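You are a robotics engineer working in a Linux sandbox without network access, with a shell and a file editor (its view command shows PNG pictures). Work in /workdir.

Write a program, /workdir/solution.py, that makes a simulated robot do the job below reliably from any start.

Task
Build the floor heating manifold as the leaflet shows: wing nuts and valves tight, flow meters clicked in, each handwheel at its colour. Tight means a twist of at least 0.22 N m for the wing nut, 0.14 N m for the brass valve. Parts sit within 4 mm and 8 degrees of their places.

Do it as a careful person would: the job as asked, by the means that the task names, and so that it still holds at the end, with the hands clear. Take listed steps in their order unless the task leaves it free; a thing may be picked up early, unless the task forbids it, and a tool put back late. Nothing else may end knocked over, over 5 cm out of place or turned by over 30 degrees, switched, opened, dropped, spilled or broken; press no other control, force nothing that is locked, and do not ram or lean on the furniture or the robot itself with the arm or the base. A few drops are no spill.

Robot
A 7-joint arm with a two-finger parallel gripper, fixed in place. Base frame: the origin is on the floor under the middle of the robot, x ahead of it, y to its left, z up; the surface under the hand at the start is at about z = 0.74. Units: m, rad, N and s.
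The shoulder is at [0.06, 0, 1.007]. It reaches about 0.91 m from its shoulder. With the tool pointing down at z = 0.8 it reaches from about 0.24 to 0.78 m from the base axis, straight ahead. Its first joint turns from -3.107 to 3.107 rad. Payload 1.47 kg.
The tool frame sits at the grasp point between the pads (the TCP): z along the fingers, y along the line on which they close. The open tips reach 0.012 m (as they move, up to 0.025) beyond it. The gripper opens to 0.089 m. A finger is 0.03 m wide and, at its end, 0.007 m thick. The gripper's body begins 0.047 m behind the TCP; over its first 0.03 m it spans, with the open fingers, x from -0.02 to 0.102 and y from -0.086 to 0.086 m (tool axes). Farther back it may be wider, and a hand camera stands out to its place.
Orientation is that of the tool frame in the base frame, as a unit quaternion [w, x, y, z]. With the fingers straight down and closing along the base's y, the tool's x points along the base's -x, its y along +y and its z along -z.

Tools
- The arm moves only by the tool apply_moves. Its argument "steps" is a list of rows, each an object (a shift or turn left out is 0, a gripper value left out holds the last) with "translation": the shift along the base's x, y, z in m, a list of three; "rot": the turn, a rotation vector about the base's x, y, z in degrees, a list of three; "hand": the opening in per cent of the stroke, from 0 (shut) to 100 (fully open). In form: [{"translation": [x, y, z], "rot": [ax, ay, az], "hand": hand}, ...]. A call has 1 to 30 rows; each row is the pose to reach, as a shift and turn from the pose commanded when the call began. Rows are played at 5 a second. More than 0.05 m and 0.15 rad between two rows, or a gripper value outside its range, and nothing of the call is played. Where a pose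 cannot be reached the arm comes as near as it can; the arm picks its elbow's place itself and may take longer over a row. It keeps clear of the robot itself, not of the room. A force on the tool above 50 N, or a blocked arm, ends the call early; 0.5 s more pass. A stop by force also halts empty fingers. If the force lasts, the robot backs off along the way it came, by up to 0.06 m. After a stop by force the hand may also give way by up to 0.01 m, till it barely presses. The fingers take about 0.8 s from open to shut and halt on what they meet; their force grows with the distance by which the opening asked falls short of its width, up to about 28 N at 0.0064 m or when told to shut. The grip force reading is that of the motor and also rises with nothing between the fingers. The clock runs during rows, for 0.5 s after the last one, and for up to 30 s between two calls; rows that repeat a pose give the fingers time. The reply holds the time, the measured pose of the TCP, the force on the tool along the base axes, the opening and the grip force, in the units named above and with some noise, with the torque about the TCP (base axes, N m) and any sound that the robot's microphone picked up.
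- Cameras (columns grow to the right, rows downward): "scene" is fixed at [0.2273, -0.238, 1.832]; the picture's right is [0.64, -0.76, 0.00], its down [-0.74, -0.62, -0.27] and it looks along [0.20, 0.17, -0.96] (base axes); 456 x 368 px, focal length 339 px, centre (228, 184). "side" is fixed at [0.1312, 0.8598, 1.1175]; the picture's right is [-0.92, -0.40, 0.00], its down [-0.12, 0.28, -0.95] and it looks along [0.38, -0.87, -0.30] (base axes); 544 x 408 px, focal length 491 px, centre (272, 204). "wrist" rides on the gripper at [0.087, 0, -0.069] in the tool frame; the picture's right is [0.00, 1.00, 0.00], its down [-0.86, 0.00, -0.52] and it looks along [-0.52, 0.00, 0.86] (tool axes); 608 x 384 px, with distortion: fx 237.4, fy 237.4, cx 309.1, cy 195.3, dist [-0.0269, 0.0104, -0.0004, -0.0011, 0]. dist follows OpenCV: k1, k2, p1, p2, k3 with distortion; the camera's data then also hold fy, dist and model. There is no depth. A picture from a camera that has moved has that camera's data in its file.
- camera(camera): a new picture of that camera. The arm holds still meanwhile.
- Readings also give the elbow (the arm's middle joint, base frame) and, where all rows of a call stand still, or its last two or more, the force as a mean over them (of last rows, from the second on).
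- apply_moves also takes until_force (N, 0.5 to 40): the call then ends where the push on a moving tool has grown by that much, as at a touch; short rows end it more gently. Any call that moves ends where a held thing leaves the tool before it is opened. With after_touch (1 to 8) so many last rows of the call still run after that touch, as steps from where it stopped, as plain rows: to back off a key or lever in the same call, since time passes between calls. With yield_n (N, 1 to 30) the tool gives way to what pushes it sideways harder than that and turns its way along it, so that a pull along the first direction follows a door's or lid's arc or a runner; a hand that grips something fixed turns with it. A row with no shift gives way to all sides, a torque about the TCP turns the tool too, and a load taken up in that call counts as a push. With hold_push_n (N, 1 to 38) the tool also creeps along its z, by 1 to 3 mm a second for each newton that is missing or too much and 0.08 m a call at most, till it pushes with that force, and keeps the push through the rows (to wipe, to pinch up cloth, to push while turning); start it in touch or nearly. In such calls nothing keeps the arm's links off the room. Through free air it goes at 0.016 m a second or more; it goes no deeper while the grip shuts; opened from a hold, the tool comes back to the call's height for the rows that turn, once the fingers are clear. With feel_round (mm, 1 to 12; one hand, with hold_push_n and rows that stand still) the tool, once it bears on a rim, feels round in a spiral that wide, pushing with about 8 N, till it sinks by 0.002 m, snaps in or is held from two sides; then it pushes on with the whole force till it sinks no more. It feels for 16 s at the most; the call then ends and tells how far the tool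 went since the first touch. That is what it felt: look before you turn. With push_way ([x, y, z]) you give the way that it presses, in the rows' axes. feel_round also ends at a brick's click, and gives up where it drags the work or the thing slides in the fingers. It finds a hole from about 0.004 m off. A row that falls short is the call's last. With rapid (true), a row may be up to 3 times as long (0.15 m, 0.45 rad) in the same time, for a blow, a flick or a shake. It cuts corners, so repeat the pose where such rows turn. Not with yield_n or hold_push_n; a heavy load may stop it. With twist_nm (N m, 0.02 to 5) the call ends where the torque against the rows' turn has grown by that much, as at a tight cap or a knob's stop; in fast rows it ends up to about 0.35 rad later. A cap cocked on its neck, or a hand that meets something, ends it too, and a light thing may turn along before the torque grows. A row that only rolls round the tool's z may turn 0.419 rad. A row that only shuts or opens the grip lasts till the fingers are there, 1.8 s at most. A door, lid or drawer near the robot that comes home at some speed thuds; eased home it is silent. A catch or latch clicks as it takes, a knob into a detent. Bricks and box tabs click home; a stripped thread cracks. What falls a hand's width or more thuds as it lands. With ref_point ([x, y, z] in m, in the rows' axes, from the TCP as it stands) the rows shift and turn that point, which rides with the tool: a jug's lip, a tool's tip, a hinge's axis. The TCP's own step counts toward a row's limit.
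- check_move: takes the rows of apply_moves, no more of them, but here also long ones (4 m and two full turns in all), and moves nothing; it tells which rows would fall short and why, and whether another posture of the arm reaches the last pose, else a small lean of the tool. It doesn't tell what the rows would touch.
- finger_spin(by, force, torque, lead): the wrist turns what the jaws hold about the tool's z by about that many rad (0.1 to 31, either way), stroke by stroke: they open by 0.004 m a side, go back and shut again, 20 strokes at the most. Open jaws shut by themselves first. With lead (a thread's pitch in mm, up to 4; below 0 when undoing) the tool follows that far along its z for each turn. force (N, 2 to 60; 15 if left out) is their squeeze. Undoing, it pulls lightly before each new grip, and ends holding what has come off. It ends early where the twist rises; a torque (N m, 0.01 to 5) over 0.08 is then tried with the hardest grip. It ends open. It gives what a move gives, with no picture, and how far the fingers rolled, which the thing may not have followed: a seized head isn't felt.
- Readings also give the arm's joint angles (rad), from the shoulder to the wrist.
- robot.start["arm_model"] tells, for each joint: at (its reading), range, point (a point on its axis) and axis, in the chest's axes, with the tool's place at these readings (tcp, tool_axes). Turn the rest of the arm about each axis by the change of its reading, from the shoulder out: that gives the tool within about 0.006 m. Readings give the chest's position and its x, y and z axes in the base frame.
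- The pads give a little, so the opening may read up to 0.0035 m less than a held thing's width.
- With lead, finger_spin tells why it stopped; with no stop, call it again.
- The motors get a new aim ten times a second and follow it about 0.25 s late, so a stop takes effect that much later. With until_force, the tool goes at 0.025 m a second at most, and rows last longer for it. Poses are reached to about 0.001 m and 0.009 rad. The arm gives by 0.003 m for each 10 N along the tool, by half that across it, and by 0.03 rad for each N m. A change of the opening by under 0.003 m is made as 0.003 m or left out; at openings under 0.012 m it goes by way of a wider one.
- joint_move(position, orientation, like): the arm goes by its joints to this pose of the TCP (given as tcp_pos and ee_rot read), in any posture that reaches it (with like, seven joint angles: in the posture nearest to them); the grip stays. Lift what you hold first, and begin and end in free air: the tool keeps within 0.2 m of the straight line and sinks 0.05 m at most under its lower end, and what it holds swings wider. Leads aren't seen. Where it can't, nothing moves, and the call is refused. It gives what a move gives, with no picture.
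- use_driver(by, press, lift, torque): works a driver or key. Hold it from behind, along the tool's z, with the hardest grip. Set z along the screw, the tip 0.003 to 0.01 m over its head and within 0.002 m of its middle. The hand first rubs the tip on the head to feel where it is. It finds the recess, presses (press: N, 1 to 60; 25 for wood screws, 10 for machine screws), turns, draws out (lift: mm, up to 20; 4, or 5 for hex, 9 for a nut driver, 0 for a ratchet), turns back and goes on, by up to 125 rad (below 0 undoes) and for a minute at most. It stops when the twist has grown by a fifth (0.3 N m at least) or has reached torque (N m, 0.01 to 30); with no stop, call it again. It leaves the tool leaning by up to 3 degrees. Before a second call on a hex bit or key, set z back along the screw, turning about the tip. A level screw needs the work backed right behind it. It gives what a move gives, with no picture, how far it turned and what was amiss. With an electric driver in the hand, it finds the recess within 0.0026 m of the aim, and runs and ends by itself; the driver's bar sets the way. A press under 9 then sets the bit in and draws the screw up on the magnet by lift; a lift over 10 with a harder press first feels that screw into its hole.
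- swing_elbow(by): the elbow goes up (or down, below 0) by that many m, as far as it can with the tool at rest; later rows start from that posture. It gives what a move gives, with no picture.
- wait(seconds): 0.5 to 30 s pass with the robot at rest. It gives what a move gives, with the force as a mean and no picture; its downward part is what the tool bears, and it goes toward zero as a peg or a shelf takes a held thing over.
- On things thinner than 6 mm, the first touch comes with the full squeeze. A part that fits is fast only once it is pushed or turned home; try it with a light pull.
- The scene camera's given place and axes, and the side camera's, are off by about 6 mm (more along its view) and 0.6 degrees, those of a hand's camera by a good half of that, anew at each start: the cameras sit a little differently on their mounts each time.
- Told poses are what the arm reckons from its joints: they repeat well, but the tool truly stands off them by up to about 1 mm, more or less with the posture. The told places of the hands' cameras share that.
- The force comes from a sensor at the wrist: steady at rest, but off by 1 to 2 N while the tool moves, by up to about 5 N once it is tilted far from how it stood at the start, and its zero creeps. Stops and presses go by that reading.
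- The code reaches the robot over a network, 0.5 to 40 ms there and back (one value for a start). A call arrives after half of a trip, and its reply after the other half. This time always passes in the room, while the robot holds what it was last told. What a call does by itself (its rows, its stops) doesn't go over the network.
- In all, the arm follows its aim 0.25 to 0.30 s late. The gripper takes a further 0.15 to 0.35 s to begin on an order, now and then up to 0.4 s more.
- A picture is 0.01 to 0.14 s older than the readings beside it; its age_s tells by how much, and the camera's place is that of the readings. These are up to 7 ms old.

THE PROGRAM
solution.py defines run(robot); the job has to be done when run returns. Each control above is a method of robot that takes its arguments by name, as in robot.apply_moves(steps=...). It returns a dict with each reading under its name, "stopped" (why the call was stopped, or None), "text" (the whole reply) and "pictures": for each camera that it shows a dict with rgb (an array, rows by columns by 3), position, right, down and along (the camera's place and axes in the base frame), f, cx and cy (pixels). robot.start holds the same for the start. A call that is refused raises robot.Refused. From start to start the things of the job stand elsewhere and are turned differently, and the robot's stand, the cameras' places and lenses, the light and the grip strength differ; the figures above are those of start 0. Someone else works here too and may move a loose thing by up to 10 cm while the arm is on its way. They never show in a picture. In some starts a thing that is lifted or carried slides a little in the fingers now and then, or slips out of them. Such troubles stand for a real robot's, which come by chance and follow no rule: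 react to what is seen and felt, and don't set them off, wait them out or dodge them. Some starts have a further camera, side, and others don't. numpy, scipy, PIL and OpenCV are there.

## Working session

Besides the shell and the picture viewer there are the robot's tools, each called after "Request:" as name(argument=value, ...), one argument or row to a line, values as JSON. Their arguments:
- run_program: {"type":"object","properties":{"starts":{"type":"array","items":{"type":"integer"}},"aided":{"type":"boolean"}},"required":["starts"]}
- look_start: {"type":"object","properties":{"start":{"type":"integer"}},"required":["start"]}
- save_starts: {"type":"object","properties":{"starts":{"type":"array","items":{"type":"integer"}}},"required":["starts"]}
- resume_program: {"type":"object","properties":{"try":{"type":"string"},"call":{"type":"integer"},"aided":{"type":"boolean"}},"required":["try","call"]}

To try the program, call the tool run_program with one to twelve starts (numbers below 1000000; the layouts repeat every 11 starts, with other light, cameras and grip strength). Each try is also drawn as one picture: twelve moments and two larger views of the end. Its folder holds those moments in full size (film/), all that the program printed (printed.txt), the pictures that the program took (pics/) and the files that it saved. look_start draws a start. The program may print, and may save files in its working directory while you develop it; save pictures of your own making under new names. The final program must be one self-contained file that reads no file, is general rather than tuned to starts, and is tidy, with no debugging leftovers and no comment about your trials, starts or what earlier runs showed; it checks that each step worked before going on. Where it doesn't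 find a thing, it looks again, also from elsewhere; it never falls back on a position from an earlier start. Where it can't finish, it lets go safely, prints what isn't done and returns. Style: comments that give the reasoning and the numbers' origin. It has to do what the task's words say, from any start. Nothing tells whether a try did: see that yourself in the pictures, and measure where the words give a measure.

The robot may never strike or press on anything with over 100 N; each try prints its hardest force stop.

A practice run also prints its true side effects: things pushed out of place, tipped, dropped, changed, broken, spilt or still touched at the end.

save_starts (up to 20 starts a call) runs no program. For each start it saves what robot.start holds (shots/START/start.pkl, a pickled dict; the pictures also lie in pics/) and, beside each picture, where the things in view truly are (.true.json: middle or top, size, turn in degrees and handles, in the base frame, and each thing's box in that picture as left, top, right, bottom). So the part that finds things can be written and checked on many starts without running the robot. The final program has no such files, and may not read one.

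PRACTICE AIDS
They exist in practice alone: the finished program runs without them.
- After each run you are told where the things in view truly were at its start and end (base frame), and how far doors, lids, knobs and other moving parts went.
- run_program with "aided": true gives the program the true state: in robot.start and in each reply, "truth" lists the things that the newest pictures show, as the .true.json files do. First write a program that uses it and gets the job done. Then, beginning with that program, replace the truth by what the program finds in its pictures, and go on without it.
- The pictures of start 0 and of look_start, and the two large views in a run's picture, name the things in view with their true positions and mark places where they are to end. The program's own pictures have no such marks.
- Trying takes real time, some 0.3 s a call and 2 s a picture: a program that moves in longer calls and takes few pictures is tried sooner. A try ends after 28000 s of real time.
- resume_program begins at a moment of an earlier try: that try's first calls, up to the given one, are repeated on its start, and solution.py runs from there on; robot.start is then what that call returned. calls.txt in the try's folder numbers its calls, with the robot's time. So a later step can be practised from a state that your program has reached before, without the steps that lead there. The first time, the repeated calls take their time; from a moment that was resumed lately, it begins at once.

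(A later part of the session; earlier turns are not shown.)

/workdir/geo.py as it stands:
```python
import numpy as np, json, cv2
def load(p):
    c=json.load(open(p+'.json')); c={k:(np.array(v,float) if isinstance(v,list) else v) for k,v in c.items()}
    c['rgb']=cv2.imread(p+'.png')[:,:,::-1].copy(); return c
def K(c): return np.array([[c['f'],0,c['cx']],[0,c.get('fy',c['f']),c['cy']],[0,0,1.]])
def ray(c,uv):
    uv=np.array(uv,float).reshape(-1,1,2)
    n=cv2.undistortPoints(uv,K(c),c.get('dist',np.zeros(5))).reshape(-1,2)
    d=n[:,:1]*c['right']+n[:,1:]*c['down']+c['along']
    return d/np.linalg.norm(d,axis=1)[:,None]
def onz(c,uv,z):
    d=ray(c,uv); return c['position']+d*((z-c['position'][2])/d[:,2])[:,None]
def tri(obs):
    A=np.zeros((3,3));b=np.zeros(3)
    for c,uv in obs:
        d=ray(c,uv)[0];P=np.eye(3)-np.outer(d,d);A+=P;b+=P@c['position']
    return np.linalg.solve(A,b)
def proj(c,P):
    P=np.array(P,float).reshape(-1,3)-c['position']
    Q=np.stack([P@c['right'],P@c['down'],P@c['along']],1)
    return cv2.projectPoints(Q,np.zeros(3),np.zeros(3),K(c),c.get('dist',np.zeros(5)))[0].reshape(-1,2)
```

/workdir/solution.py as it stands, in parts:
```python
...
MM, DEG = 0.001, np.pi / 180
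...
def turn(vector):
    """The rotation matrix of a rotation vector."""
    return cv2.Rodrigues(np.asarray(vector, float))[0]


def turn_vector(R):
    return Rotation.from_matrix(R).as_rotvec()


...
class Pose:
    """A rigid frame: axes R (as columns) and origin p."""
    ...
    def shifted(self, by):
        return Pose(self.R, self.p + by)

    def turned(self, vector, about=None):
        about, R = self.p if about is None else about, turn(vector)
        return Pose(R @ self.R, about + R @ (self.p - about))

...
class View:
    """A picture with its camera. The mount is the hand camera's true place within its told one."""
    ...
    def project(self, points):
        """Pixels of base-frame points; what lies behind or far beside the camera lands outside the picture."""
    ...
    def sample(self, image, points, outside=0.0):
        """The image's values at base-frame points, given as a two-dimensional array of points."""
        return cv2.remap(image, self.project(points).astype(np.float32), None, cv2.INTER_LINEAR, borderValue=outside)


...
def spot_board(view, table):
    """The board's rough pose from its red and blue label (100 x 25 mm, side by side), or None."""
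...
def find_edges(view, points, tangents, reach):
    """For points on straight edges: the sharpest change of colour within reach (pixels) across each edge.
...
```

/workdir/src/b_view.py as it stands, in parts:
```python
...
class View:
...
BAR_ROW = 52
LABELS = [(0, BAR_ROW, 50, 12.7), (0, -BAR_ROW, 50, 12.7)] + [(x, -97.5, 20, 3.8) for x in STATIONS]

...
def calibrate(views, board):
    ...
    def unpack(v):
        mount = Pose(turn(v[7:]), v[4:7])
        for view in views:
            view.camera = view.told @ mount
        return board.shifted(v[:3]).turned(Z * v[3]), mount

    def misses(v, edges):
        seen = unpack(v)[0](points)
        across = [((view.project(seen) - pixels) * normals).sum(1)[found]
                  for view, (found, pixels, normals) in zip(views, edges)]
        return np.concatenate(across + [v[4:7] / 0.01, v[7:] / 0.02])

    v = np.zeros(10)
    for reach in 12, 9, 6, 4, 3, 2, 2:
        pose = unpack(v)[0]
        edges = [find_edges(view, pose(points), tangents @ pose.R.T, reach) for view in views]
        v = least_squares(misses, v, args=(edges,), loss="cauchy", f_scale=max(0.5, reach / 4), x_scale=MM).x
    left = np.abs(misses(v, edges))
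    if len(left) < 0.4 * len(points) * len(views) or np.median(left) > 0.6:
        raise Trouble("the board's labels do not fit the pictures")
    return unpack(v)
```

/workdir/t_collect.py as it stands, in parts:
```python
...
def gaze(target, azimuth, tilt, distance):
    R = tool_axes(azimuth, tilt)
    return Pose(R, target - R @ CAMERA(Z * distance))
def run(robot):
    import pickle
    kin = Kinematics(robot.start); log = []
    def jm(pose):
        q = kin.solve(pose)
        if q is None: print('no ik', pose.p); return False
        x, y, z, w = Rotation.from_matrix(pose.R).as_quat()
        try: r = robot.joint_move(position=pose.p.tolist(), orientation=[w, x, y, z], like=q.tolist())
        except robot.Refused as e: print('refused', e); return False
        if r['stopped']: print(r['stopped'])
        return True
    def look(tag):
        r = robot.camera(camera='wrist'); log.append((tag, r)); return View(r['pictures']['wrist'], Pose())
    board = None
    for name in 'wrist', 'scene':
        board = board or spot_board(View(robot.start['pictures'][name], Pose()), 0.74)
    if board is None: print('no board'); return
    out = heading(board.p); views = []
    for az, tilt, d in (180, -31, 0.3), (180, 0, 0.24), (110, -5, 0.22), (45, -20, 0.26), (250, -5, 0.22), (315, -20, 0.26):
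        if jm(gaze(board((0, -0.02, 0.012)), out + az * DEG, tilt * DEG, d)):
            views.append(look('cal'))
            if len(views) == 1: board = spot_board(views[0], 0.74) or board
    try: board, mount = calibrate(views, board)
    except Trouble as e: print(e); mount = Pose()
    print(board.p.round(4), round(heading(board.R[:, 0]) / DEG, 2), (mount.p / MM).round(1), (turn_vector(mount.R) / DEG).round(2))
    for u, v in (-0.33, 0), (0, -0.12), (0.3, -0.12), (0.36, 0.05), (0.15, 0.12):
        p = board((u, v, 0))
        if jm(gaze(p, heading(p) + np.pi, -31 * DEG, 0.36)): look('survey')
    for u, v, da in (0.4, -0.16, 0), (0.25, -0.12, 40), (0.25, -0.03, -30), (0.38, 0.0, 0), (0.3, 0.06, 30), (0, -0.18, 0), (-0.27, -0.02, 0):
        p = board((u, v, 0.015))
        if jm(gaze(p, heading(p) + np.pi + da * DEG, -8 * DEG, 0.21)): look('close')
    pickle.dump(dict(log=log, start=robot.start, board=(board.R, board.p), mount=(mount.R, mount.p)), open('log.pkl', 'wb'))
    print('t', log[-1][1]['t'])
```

View /workdir/v/a.png

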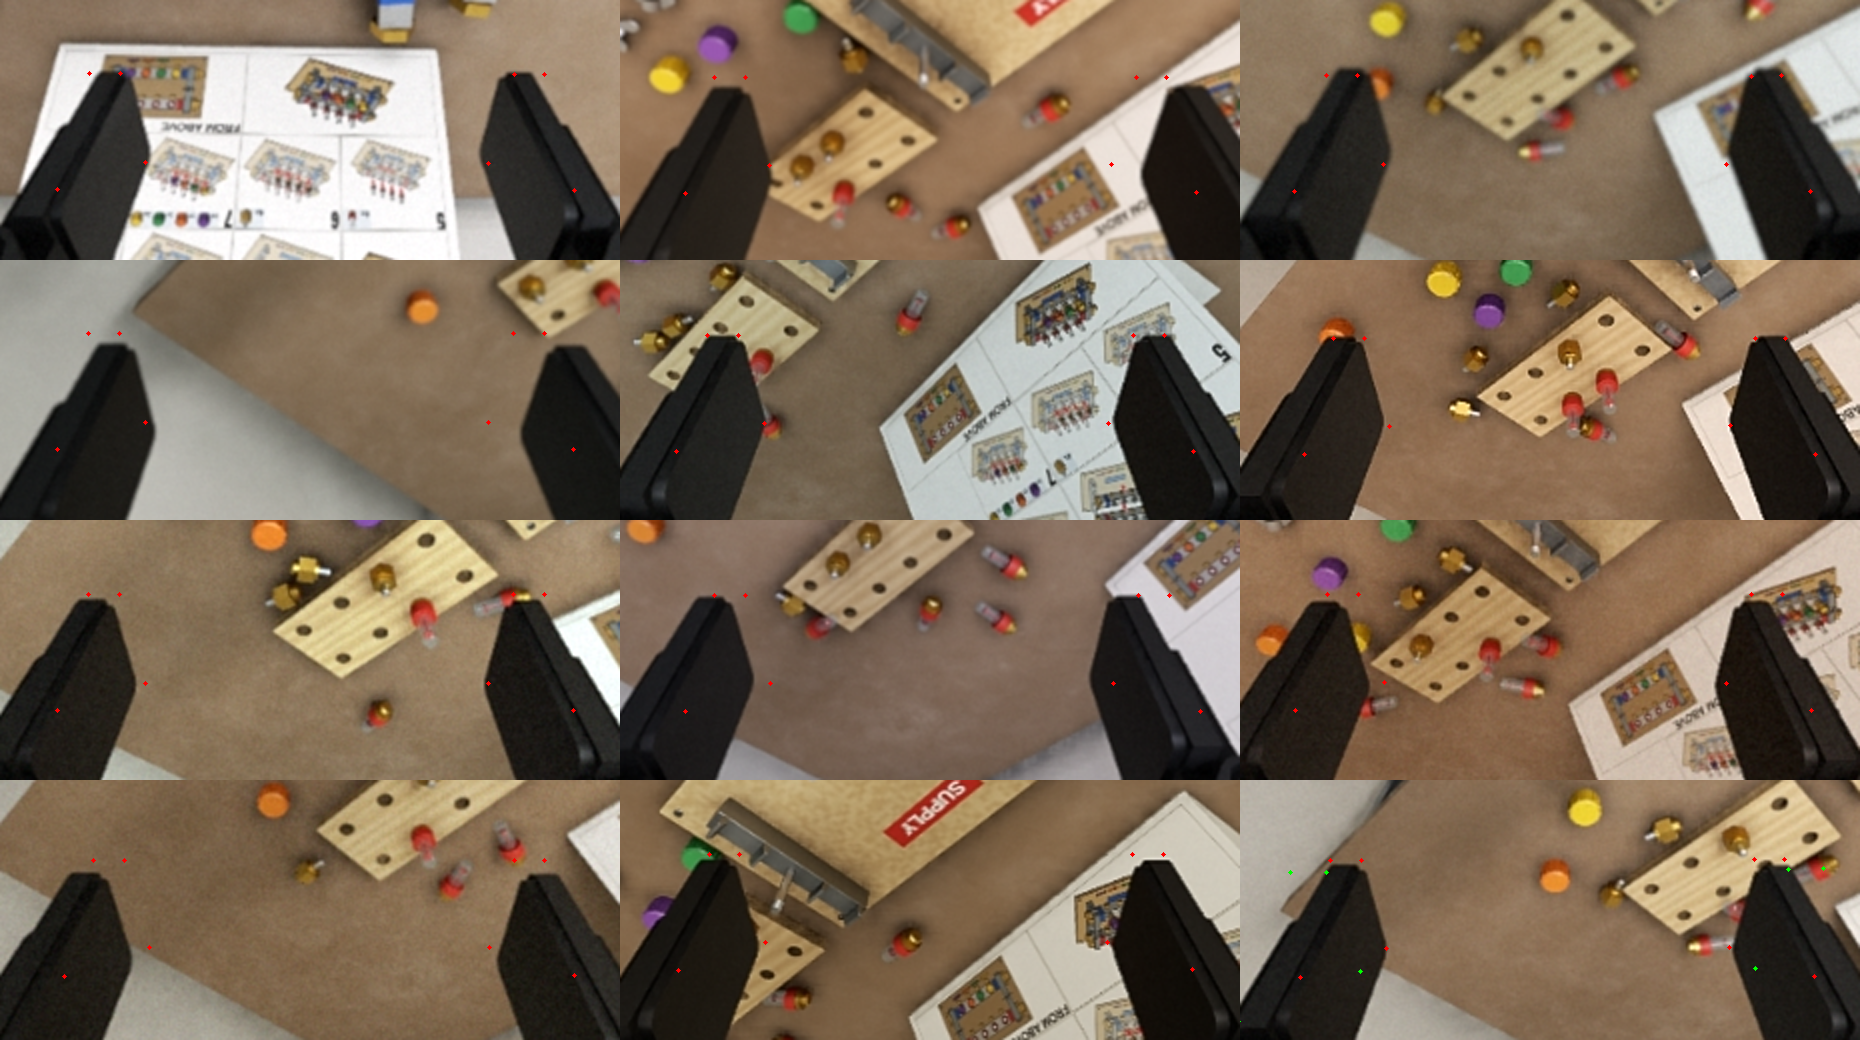

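```bash
cd /workdir; cat > t2.py <<'E'
from solution import *
import pickle,sys
d=pickle.load(open('runs/011_start13/log.pkl','rb'))
board=Pose(*d['board']); mount=Pose(*d['mount'])
views=[View(r['pictures']['wrist'],mount) for t,r in d['log']]
f0=views[0].f.copy()
def pts(g):
    P=[];T=[]
    vr,vb,hw,hh,vl,pl,lw,lh=g
    for x,y,hx,hy in [(0,vr,hw,hh),(0,vb,hw,hh)]+[((i-1.5)*pl,vl,lw,lh) for i in range(4)]:
        for side in -1,1:
            for t in np.linspace(-.85,.85,12): P.append((x+t*hx,y+side*hy,12));T.append(X)
            for t in np.linspace(-.6,.6,6 if hy>10 else 3): P.append((x+side*hx,y+t*hy,12));T.append(Y)
    return np.array(P)*MM,np.array(T)
g0=np.array([52,-52,50,12.7,-97.5,50,20,3.8])
for idx,wf,wg in ((range(6),1e3,1e3),(range(6),1,1e3),(range(6),1e3,1),(range(18),1e3,1e3),(range(18),1e3,1),(range(18),1,1e3),(range(18),1,1)):
    vs=[views[i] for i in idx]
    def un(v):
        m=mount@Pose(turn(v[7:10]),v[4:7])
        for w in vs: w.camera=w.told@m; w.f=f0*(1+v[10])
        return board.shifted(v[:3]).turned(Z*v[3]),m,g0+v[11:]*1000
    def res(v,ed,split=False):
        b,m,g=un(v); S=b(pts(g)[0]); r=[((w.project(S)-p)*n).sum(1)[f] for w,(f,p,n) in zip(vs,ed)]
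        return r if split else np.concatenate(r+[[v[10]*wf*10],v[11:]*wg*10,[(v[11]+v[12])*1e4]])
    v=np.zeros(19)
    for reach in 4,3,2:
        b,m,g=un(v);P,T=pts(g); ed=[find_edges(w,b(P),T@b.R.T,reach) for w in vs]
        v=least_squares(res,v,args=(ed,),loss='cauchy',f_scale=.5,x_scale=MM).x
    b,m,g=un(v); print(len(vs),b.p.round(4),(m.p/MM).round(1),(turn_vector(m.R)/DEG).round(2),'f',round(v[10],4),g.round(1)); print('   ',[round(float(np.median(abs(r))),2) for r in res(v,ed,True) if len(r)>20])
E
python3 t2.py
```

```text
Traceback (most recent call last):
  File "/workdir/t2.py", line 28, in <module>
    v=least_squares(res,v,args=(ed,),loss='cauchy',f_scale=.5,x_scale=MM).x
      ~~~~~~~~~~~~~^^^^^^^^^^^^^^^^^^^^^^^^^^^^^^^^^^^^^^^^^^^^^^^^^^^^^^
  File "/workdir/t2.py", line 23, in res
    b,m,g=un(v); S=b(pts(g)[0]); r=[((w.project(S)-p)*n).sum(1)[f] for w,(f,p,n) in zip(vs,ed)]
                                      ~~~~~~~~~~~~^~
ValueError: operands could not be broadcast together with shapes (180,2) (192,2) 
```

```bash
cd /workdir; sed -i 's/6 if hy>10 else 3/6 if hx>35 else 3/; s/v\[11:\]\*wg\*10/v[11:]*wg*300/' t2.py; sed -i 's/6 if hx>35 else 3/4/' t2.py; python3 t2.py
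```

```text
6 [0.371  0.4341 0.7419] [-0.3  1.4 16.1] [0.18 0.16 0.25] f 0.0 [ 52.  -52.   50.   12.7 -97.5  50.   20.    3.8]
    [0.43, 0.47, 0.18, 0.25, 0.14, 0.17]
6 [0.3704 0.435  0.736 ] [-0.7 -7.6 -3.3] [-1.26  0.25  0.33] f 0.12 [ 52.  -52.   50.   12.7 -97.5  50.   20.    3.8]
    [0.22, 0.52, 0.4, 0.19, 0.5, 0.21]
6 [0.3723 0.436  0.7399] [-0.5 -1.4 -3.5] [-0.07  0.21  0.14] f 0.0 [  55.8  -55.8   54.3   13.  -106.4   55.5   20.8    5.8]
    [0.13, 0.22, 0.12, 0.12, 0.13, 0.11]
18 [0.3707 0.4339 0.7396] [-0.1  2.6 18.6] [ 0.64  0.12 -0.01] f 0.0 [ 52.  -52.   50.   12.7 -97.5  50.   20.    3.8]
    [1.19, 0.59, 0.4, 0.33, 0.34, 0.15, 0.95, 1.09, 0.74, 0.3, 0.79, 0.61, 0.16]
18 [0.37   0.4359 0.7426] [ 0.5 -2.1 14.1] [-0.56 -0.01 -0.05] f 0.0 [ 51.1 -51.1  51.5  12.  -97.   53.   20.4   5.5]
    [0.42, 0.6, 0.33, 0.32, 0.26, 0.36, 0.2, 0.45, 1.14, 0.67, 0.26, 0.86, 1.08, 0.07, 1.2]
18 [0.3703 0.4344 0.7378] [-1.8 -4.1  3.6] [-0.68  0.49 -0.07] f 0.0734 [ 52.  -52.   50.   12.7 -97.5  50.   20.    3.8]
    [0.81, 0.51, 0.55, 0.3, 0.45, 0.32, 0.75, 0.75, 1.12, 0.12, 0.34, 0.64, 0.24, 0.69]
18 [0.3702 0.4359 0.7357] [ 0.1 -6.8  0.5] [-1.1   0.09  0.48] f 0.104 [ 50.6 -50.6  51.1  11.8 -96.5  52.1  20.    5.2]
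    [0.18, 0.57, 0.28, 0.17, 0.44, 0.17, 0.22, 0.63, 0.15, 0.23, 0.97, 1.1, 0.17]
```

```bash
cd /workdir; python3 - <<'E'
import json
for s in range(11):
    t=json.load(open(f'shots/{s}/pics/000_wrist.true.json'))['things']
    d={}
    for x in t: d.setdefault(x['name'].split()[-1],set()).add(tuple(int(round(v*1000)) for v in x['size']))
    print(s,d)
E
cat rect.py
```

```text
0 {'bar': {(320, 56, 45)}, 'strap': {(22, 148, 14)}, 'handwheel': {(30, 30, 22)}, 'nut': {(42, 16, 21)}, 'valve': {(27, 23, 38)}, 'meter': {(25, 25, 57)}}
1 {'bar': {(320, 56, 45)}, 'strap': {(22, 148, 14)}, 'handwheel': {(30, 30, 22)}, 'nut': {(42, 16, 21)}, 'valve': {(27, 23, 38)}, 'meter': {(25, 25, 57)}}
2 {'bar': {(320, 56, 45)}, 'strap': {(22, 148, 14)}, 'handwheel': {(30, 30, 22)}, 'nut': {(42, 16, 21)}, 'valve': {(27, 23, 38)}, 'meter': {(25, 25, 57)}}
3 {'bar': {(320, 56, 45)}, 'strap': {(22, 148, 14)}, 'handwheel': {(30, 30, 22)}, 'nut': {(42, 16, 21)}, 'valve': {(27, 23, 38)}, 'meter': {(25, 25, 57)}}
4 {'bar': {(320, 56, 45)}, 'strap': {(22, 148, 14)}, 'handwheel': {(30, 30, 22)}, 'nut': {(42, 16, 21)}, 'valve': {(27, 23, 38)}, 'meter': {(25, 25, 57)}}
5 {'bar': {(320, 56, 45)}, 'strap': {(22, 148, 14)}, 'handwheel': {(30, 30, 22)}, 'nut': {(42, 16, 21)}, 'valve': {(27, 23, 38)}, 'meter': {(25, 25, 57)}}
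6 {'bar': {(320, 56, 45)}, 'strap': {(22, 148, 14)}, 'handwheel': {(30, 30, 22)}, 'nut': {(42, 16, 21)}, 'valve': {(27, 23, 38)}, 'meter': {(25, 25, 57)}}
7 {'bar': {(320, 56, 45)}, 'strap': {(22, 148, 14)}, 'handwheel': {(30, 30, 22)}, 'nut': {(42, 16, 21)}, 'valve': {(27, 23, 38)}, 'meter': {(25, 25, 57)}}
8 {'bar': {(320, 56, 45)}, 'strap': {(22, 148, 14)}, 'handwheel': {(30, 30, 22)}, 'nut': {(42, 16, 21)}, 'valve': {(27, 23, 38)}, 'meter': {(25, 25, 57)}}
9 {'bar': {(320, 56, 45)}, 'strap': {(22, 148, 14)}, 'handwheel': {(30, 30, 22)}, 'nut': {(42, 16, 21)}, 'valve': {(27, 23, 38)}, 'meter': {(25, 25, 57)}}
10 {'bar': {(320, 56, 45)}, 'strap': {(22, 148, 14)}, 'handwheel': {(30, 30, 22)}, 'nut': {(42, 16, 21)}, 'valve': {(27, 23, 38)}, 'meter': {(25, 25, 57)}}
from geo import *
from cal1 import corr
E0=np.array([4.9e-4,-5.4e-4,-7.32e-3,-5.99e-3,2.53e-3,1.36e-3])
def C(run,n,e=E0): return corr(load('runs/%s/pics/%03d_wrist'%(run,n)),e)
def rect(c,o,eu,ev,ur,vr,sc=10,g=5):
    u=np.arange(ur[0]*sc,ur[1]*sc)/sc; v=np.arange(vr[1]*sc,vr[0]*sc,-1)/sc
    U,V=np.meshgrid(u,v); X=np.array(o)+1e-3*(U[...,None]*np.array(eu)+V[...,None]*np.array(ev))
    P=X-c['position']; z=P@c['along']; x=P@c['right']/z; y=P@c['down']/z; r2=x*x+y*y; k1,k2,p1,p2,_=c['dist']; f=1+k1*r2+k2*r2*r2
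    xd=x*f+2*p1*x*y+p2*(r2+2*x*x); yd=y*f+p1*(r2+2*y*y)+2*p2*x*y
    im=cv2.remap(c['rgb'][:,:,::-1],(xd*c['f']+c['cx']).astype('f4'),(yd*c['f']+c['cy']).astype('f4'),cv2.INTER_CUBIC)
    im=(255*(im/255.)**0.75).astype('u1')
    for a in range(int(np.ceil(ur[0]/g))*g,ur[1],g):
        for b in range(int(np.ceil(vr[0]/g))*g,vr[1],g):
            cv2.circle(im,(int((a-ur[0])*sc),int((vr[1]-b)*sc)),1,(255,255,0) if a and b else (255,0,255),-1)
        if a%(2*g)==0: cv2.putText(im,str(a),(int((a-ur[0])*sc)-8,12),0,0.4,(0,255,255),1)
    for b in range(int(np.ceil(vr[0]/g))*g,vr[1],g):
        if b%(2*g)==0: cv2.putText(im,str(b),(0,int((vr[1]-b)*sc)+4),0,0.4,(0,255,255),1)
    return im
def stack(rows,out):
    R=[]
    for r in rows:
        h=max(i.shape[0] for i in r); R.append(np.hstack([np.pad(i,((0,h-i.shape[0]),(0,4),(0,0))) for i in r]))
    w=max(i.shape[1] for i in R); cv2.imwrite(out,np.vstack([np.pad(i,((0,4),(0,w-i.shape[1]),(0,0))) for i in R]))
def dirv(a,el=0): a=np.radians(a);el=np.radians(el); return np.array([np.cos(a)*np.cos(el),np.sin(a)*np.cos(el),np.sin(el)])
```

```bash
cd /workdir; cat > dbg.py <<'E'
from solution import *
import pickle, json
def rectv(v,F,xr,yr,z,sc=4,g=10):
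    x=np.arange(xr[0]*sc,xr[1]*sc)/sc; y=np.arange(yr[1]*sc,yr[0]*sc,-1)/sc
    U,V=np.meshgrid(x,y); im=v.sample(v.rgb,F(np.stack([U,V,0*U+z],-1)*MM))[...,::-1]
    im=np.ascontiguousarray(255*(np.clip(im,0,255)/255.)**0.85).astype('u1')
    for a in range(int(np.ceil(xr[0]/g))*g,xr[1],g):
        for b in range(int(np.ceil(yr[0]/g))*g,yr[1],g):
            cv2.circle(im,(int((a-xr[0])*sc),int((yr[1]-b)*sc)),1,(255,255,0) if a and b else (255,0,255),-1)
        if a%(2*g)==0: cv2.putText(im,str(a),(int((a-xr[0])*sc)-8,12),0,0.4,(0,255,255),1)
    for b in range(int(np.ceil(yr[0]/g))*g,yr[1],g):
        if b%(2*g)==0: cv2.putText(im,str(b),(0,int((yr[1]-b)*sc)+4),0,0.4,(0,255,255),1)
    return im
def stack(rows,out='v/a.png'):
    R=[]
    for r in rows:
        h=max(i.shape[0] for i in r); R.append(np.hstack([np.pad(i,((0,h-i.shape[0]),(0,4),(0,0))) for i in r]))
    w=max(i.shape[1] for i in R); cv2.imwrite(out,np.vstack([np.pad(i,((0,4),(0,w-i.shape[1]),(0,0))) for i in R]))
def loadpic(p):
    c=json.load(open(p+'.json')); c['rgb']=cv2.imread(p+'.png')[:,:,::-1].copy(); return c
E
cat > t3.py <<'E'
from dbg import *
ims=[]
for s in range(11):
    st=pickle.load(open(f'shots/{s}/start.pkl','rb'))
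    for n in 'wrist','scene':
        v=View(st['pictures'][n],Pose()); b=spot_board(v,0.74)
        if b is not None: ims.append(rectv(v,b,(-200,200),(-135,125),12,1.5,25)); break
d=pickle.load(open('runs/011_start13/log.pkl','rb'))
ims.append(rectv(View(d['log'][0][1]['pictures']['wrist'],Pose()),Pose(*d['board']).shifted([.001,.002,-.002]),(-200,200),(-135,125),12,1.5,25))
stack([ims[i:i+3] for i in range(0,12,3)])
E
python3 t3.py
```

```text
(no output)
```

View /workdir/v/a.png

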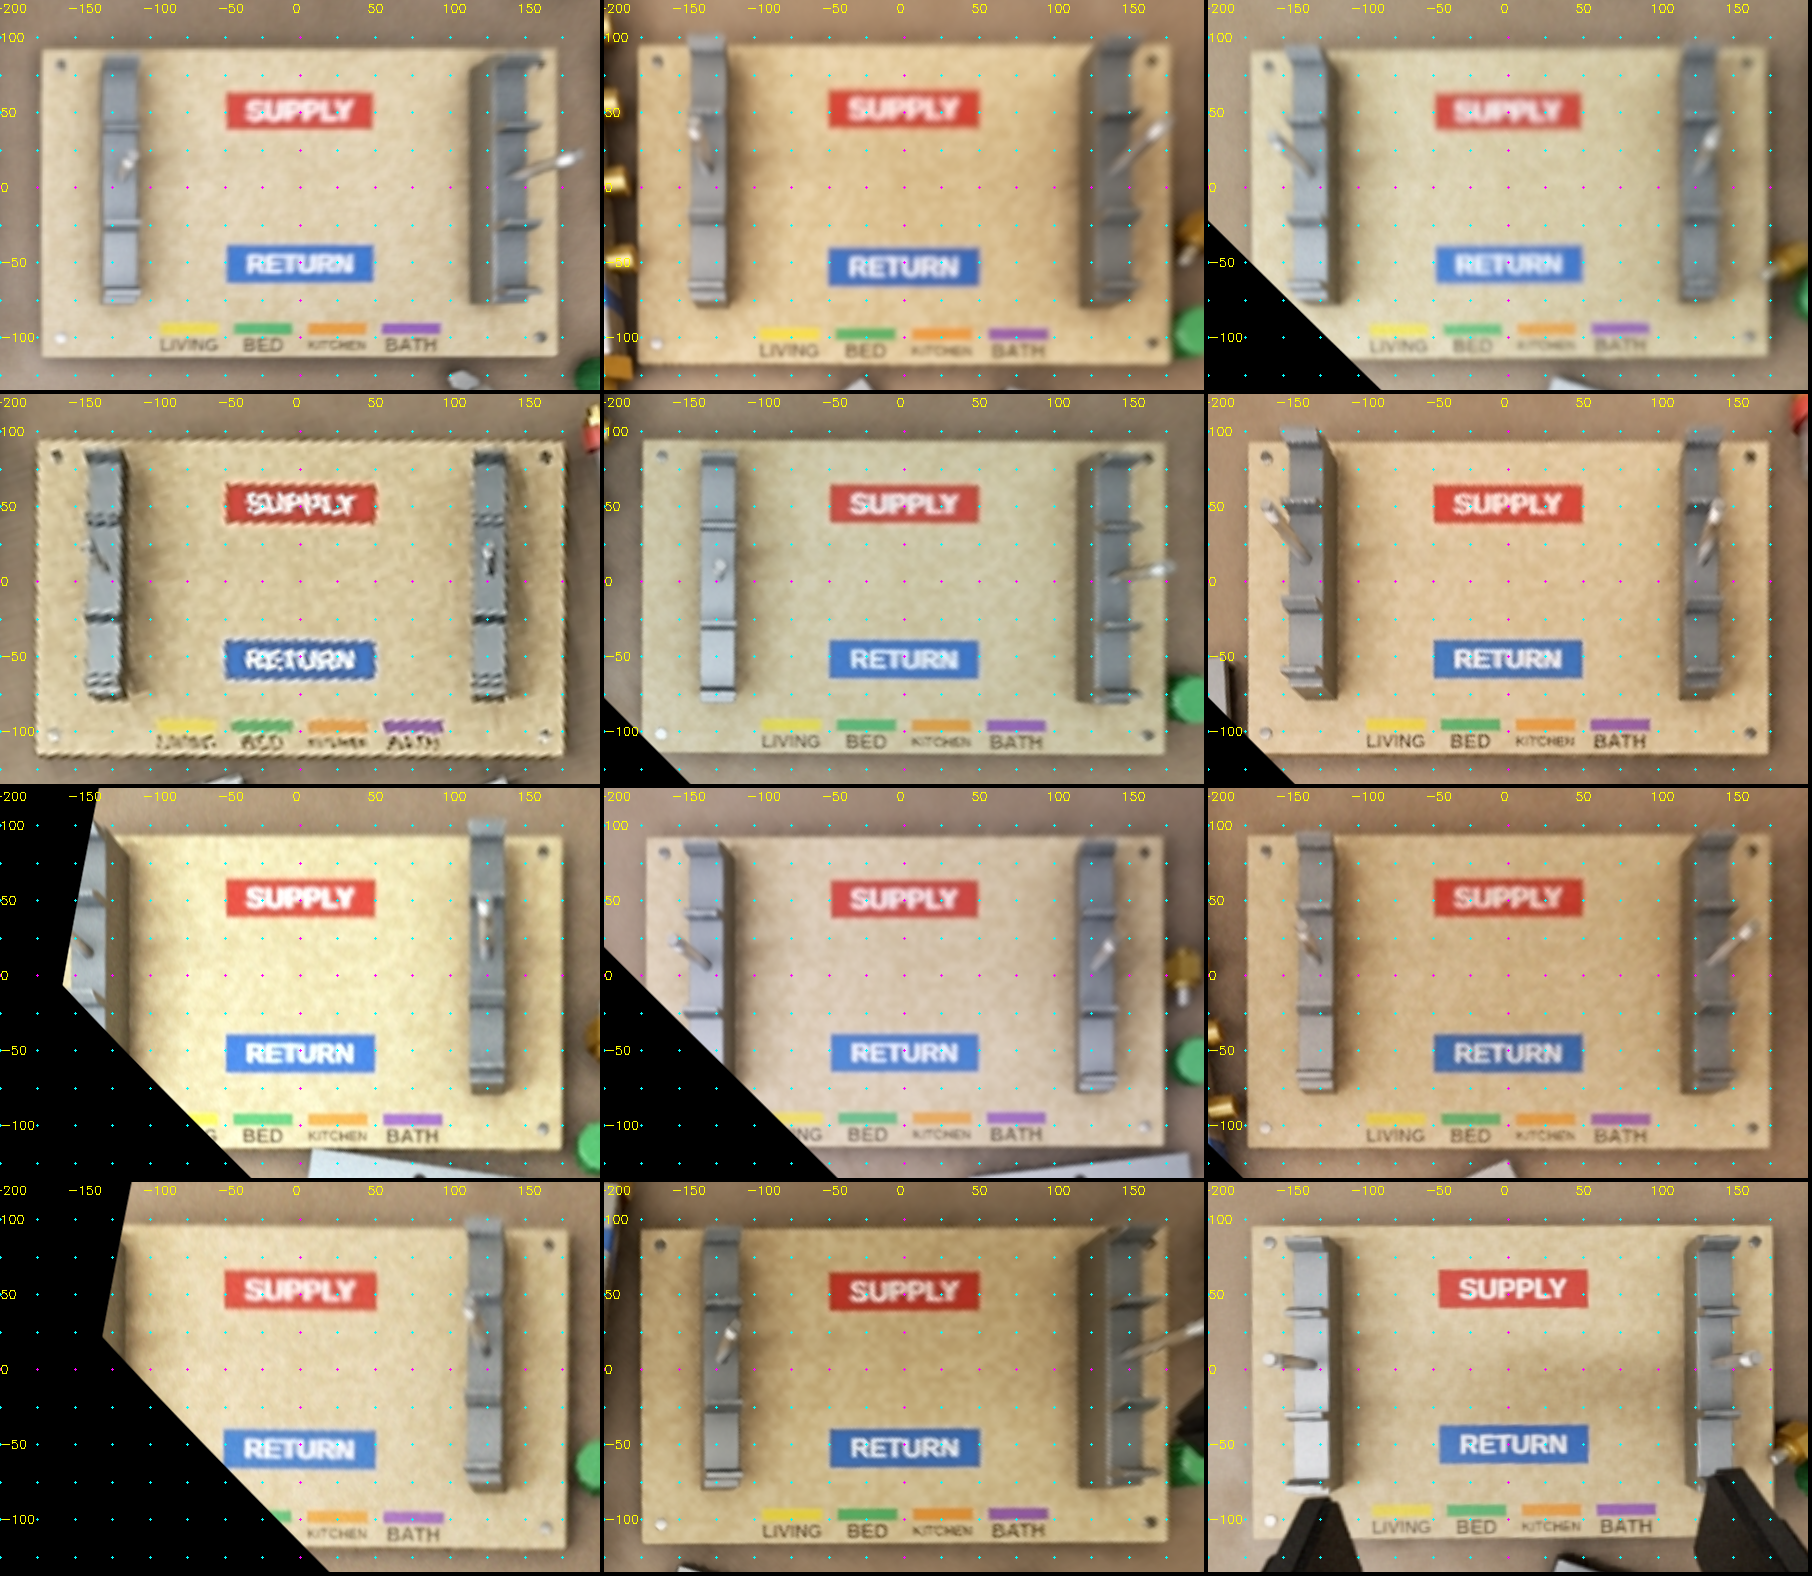

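```bash
cd /workdir; python3 - <<'E'
import re
s=open('src/b_view.py').read()
old=s[s.index("    v = np.zeros(10)\n"):s.index("    left = np.abs(misses")]
new='''    # The first search starts from each view's own sighting, as the letters would draw a wide search astray.
    v, poses = np.zeros(10), [spot_board(view, board.p[2]) or board for view in views]
    for reach in 3, 3, 2, 2:
        edges = [find_edges(view, pose(points), tangents @ pose.R.T, reach) for view, pose in zip(views, poses)]
        v = least_squares(misses, v, args=(edges,), loss="soft_l1", f_scale=0.3, x_scale=MM).x
        poses = [unpack(v)[0]] * len(views)
'''
s=s.replace(old,new).replace("-97.5, 20, 3.8","-96, 20, 3.8")
open('src/b_view.py','w').write(s)
s=open('t_collect.py').read()
s=s.replace("    if board is None: print('no board'); return\n","""    for az in 40, 0, 80, -40:
        if board is None and jm(gaze(turn(Z * az * DEG) @ X * 0.5 + Z * 0.74, (az + 180) * DEG, -20 * DEG, 0.45)):
            board = spot_board(look('find'), 0.74)
    if board is None: print('no board'); return
""").replace("print('t', log[-1][1]['t'])","")
s=s.replace("        if r['stopped']: print","        last[0] = r\n        if r['stopped']: print").replace("log = []","log = []; last = [robot.start]").replace("log.append((tag, r))","log.append((tag, r, last[0]))")
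open('t_collect.py','w').write(s)
E
cat src/a_core.py src/b_view.py t_collect.py > solution.py
sed -i "s/^board=Pose.*/board=spot_board(View(d['log'][0][1]['pictures']['wrist'],Pose()),.74); board,mount=calibrate([View(x[1]['pictures']['wrist'],Pose()) for x in d['log'][:6]],board)/; s/-97.5/-96/; s/for reach in 4,3,2/for reach in 2,2/; s/round(float(np.median(abs(r))),2) for/(len(r),round(float(np.median(abs(r))),2)) for/" t2.py; python3 t2.py
```

```text
6 [0.3773 0.4354 0.7401] [-0.6 -1.7 -1.3] [-0.13  0.24  0.11] f 0.0 [ 52.  -52.   50.   12.7 -96.   50.   20.    3.8]
    [(181, 0.12), (185, 0.11), (178, 0.11), (182, 0.08), (185, 0.11), (181, 0.09)]
6 [0.3773 0.4354 0.74  ] [-0.6 -1.8 -1.5] [-0.15  0.24  0.11] f 0.0013 [ 52.  -52.   50.   12.7 -96.   50.   20.    3.8]
    [(182, 0.12), (185, 0.11), (178, 0.12), (182, 0.08), (185, 0.11), (181, 0.09)]
6 [0.3773 0.4354 0.7401] [-0.6 -1.6 -1. ] [-0.11  0.24  0.11] f 0.0 [ 51.9 -51.9  49.7  12.8 -95.9  49.9  19.8   3.8]
    [(182, 0.12), (185, 0.1), (175, 0.07), (182, 0.07), (184, 0.08), (179, 0.1)]
18 [0.3772 0.4355 0.7405] [-1.1 -1.  -1.7] [-0.    0.37 -0.17] f 0.0 [ 52.  -52.   50.   12.7 -96.   50.   20.    3.8]
    [(182, 0.11), (184, 0.17), (176, 0.1), (184, 0.09), (185, 0.14), (181, 0.11), (38, 0.19), (180, 0.1), (185, 0.07), (32, 0.21), (138, 0.15), (129, 0.16), (76, 0.16), (146, 0.15), (42, 0.21), (98, 0.2), (149, 0.21), (56, 0.43)]
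18 [0.3773 0.4355 0.7403] [-1.1 -1.2 -2.1] [-0.04  0.36 -0.17] f 0.0026 [ 52.1 -52.1  49.8  12.8 -96.   50.   19.9   3.8]
    [(181, 0.1), (185, 0.13), (174, 0.07), (181, 0.08), (185, 0.13), (179, 0.14), (38, 0.08), (179, 0.1), (184, 0.08), (32, 0.19), (135, 0.09), (133, 0.15), (76, 0.13), (147, 0.13), (41, 0.23), (98, 0.17), (149, 0.14), (56, 0.37)]
18 [0.3773 0.4355 0.7402] [-1.1 -1.3 -2.2] [-0.05  0.36 -0.16] f 0.0033 [ 52.  -52.   50.   12.7 -96.   50.   20.    3.8]
    [(181, 0.11), (185, 0.14), (177, 0.09), (184, 0.09), (186, 0.16), (180, 0.11), (38, 0.13), (182, 0.12), (184, 0.09), (32, 0.23), (136, 0.12), (132, 0.16), (76, 0.2), (145, 0.16), (42, 0.22), (97, 0.15), (149, 0.17), (57, 0.36)]
18 [0.3773 0.4355 0.7403] [-1.1 -1.2 -2.2] [-0.04  0.36 -0.17] f 0.0028 [ 52.1 -52.1  49.8  12.8 -96.   50.   19.9   3.8]
    [(181, 0.1), (185, 0.13), (174, 0.07), (181, 0.08), (185, 0.13), (179, 0.14), (38, 0.08), (179, 0.1), (184, 0.08), (32, 0.19), (135, 0.09), (133, 0.15), (76, 0.13), (147, 0.13), (41, 0.23), (98, 0.16), (149, 0.14), (56, 0.36)]
```

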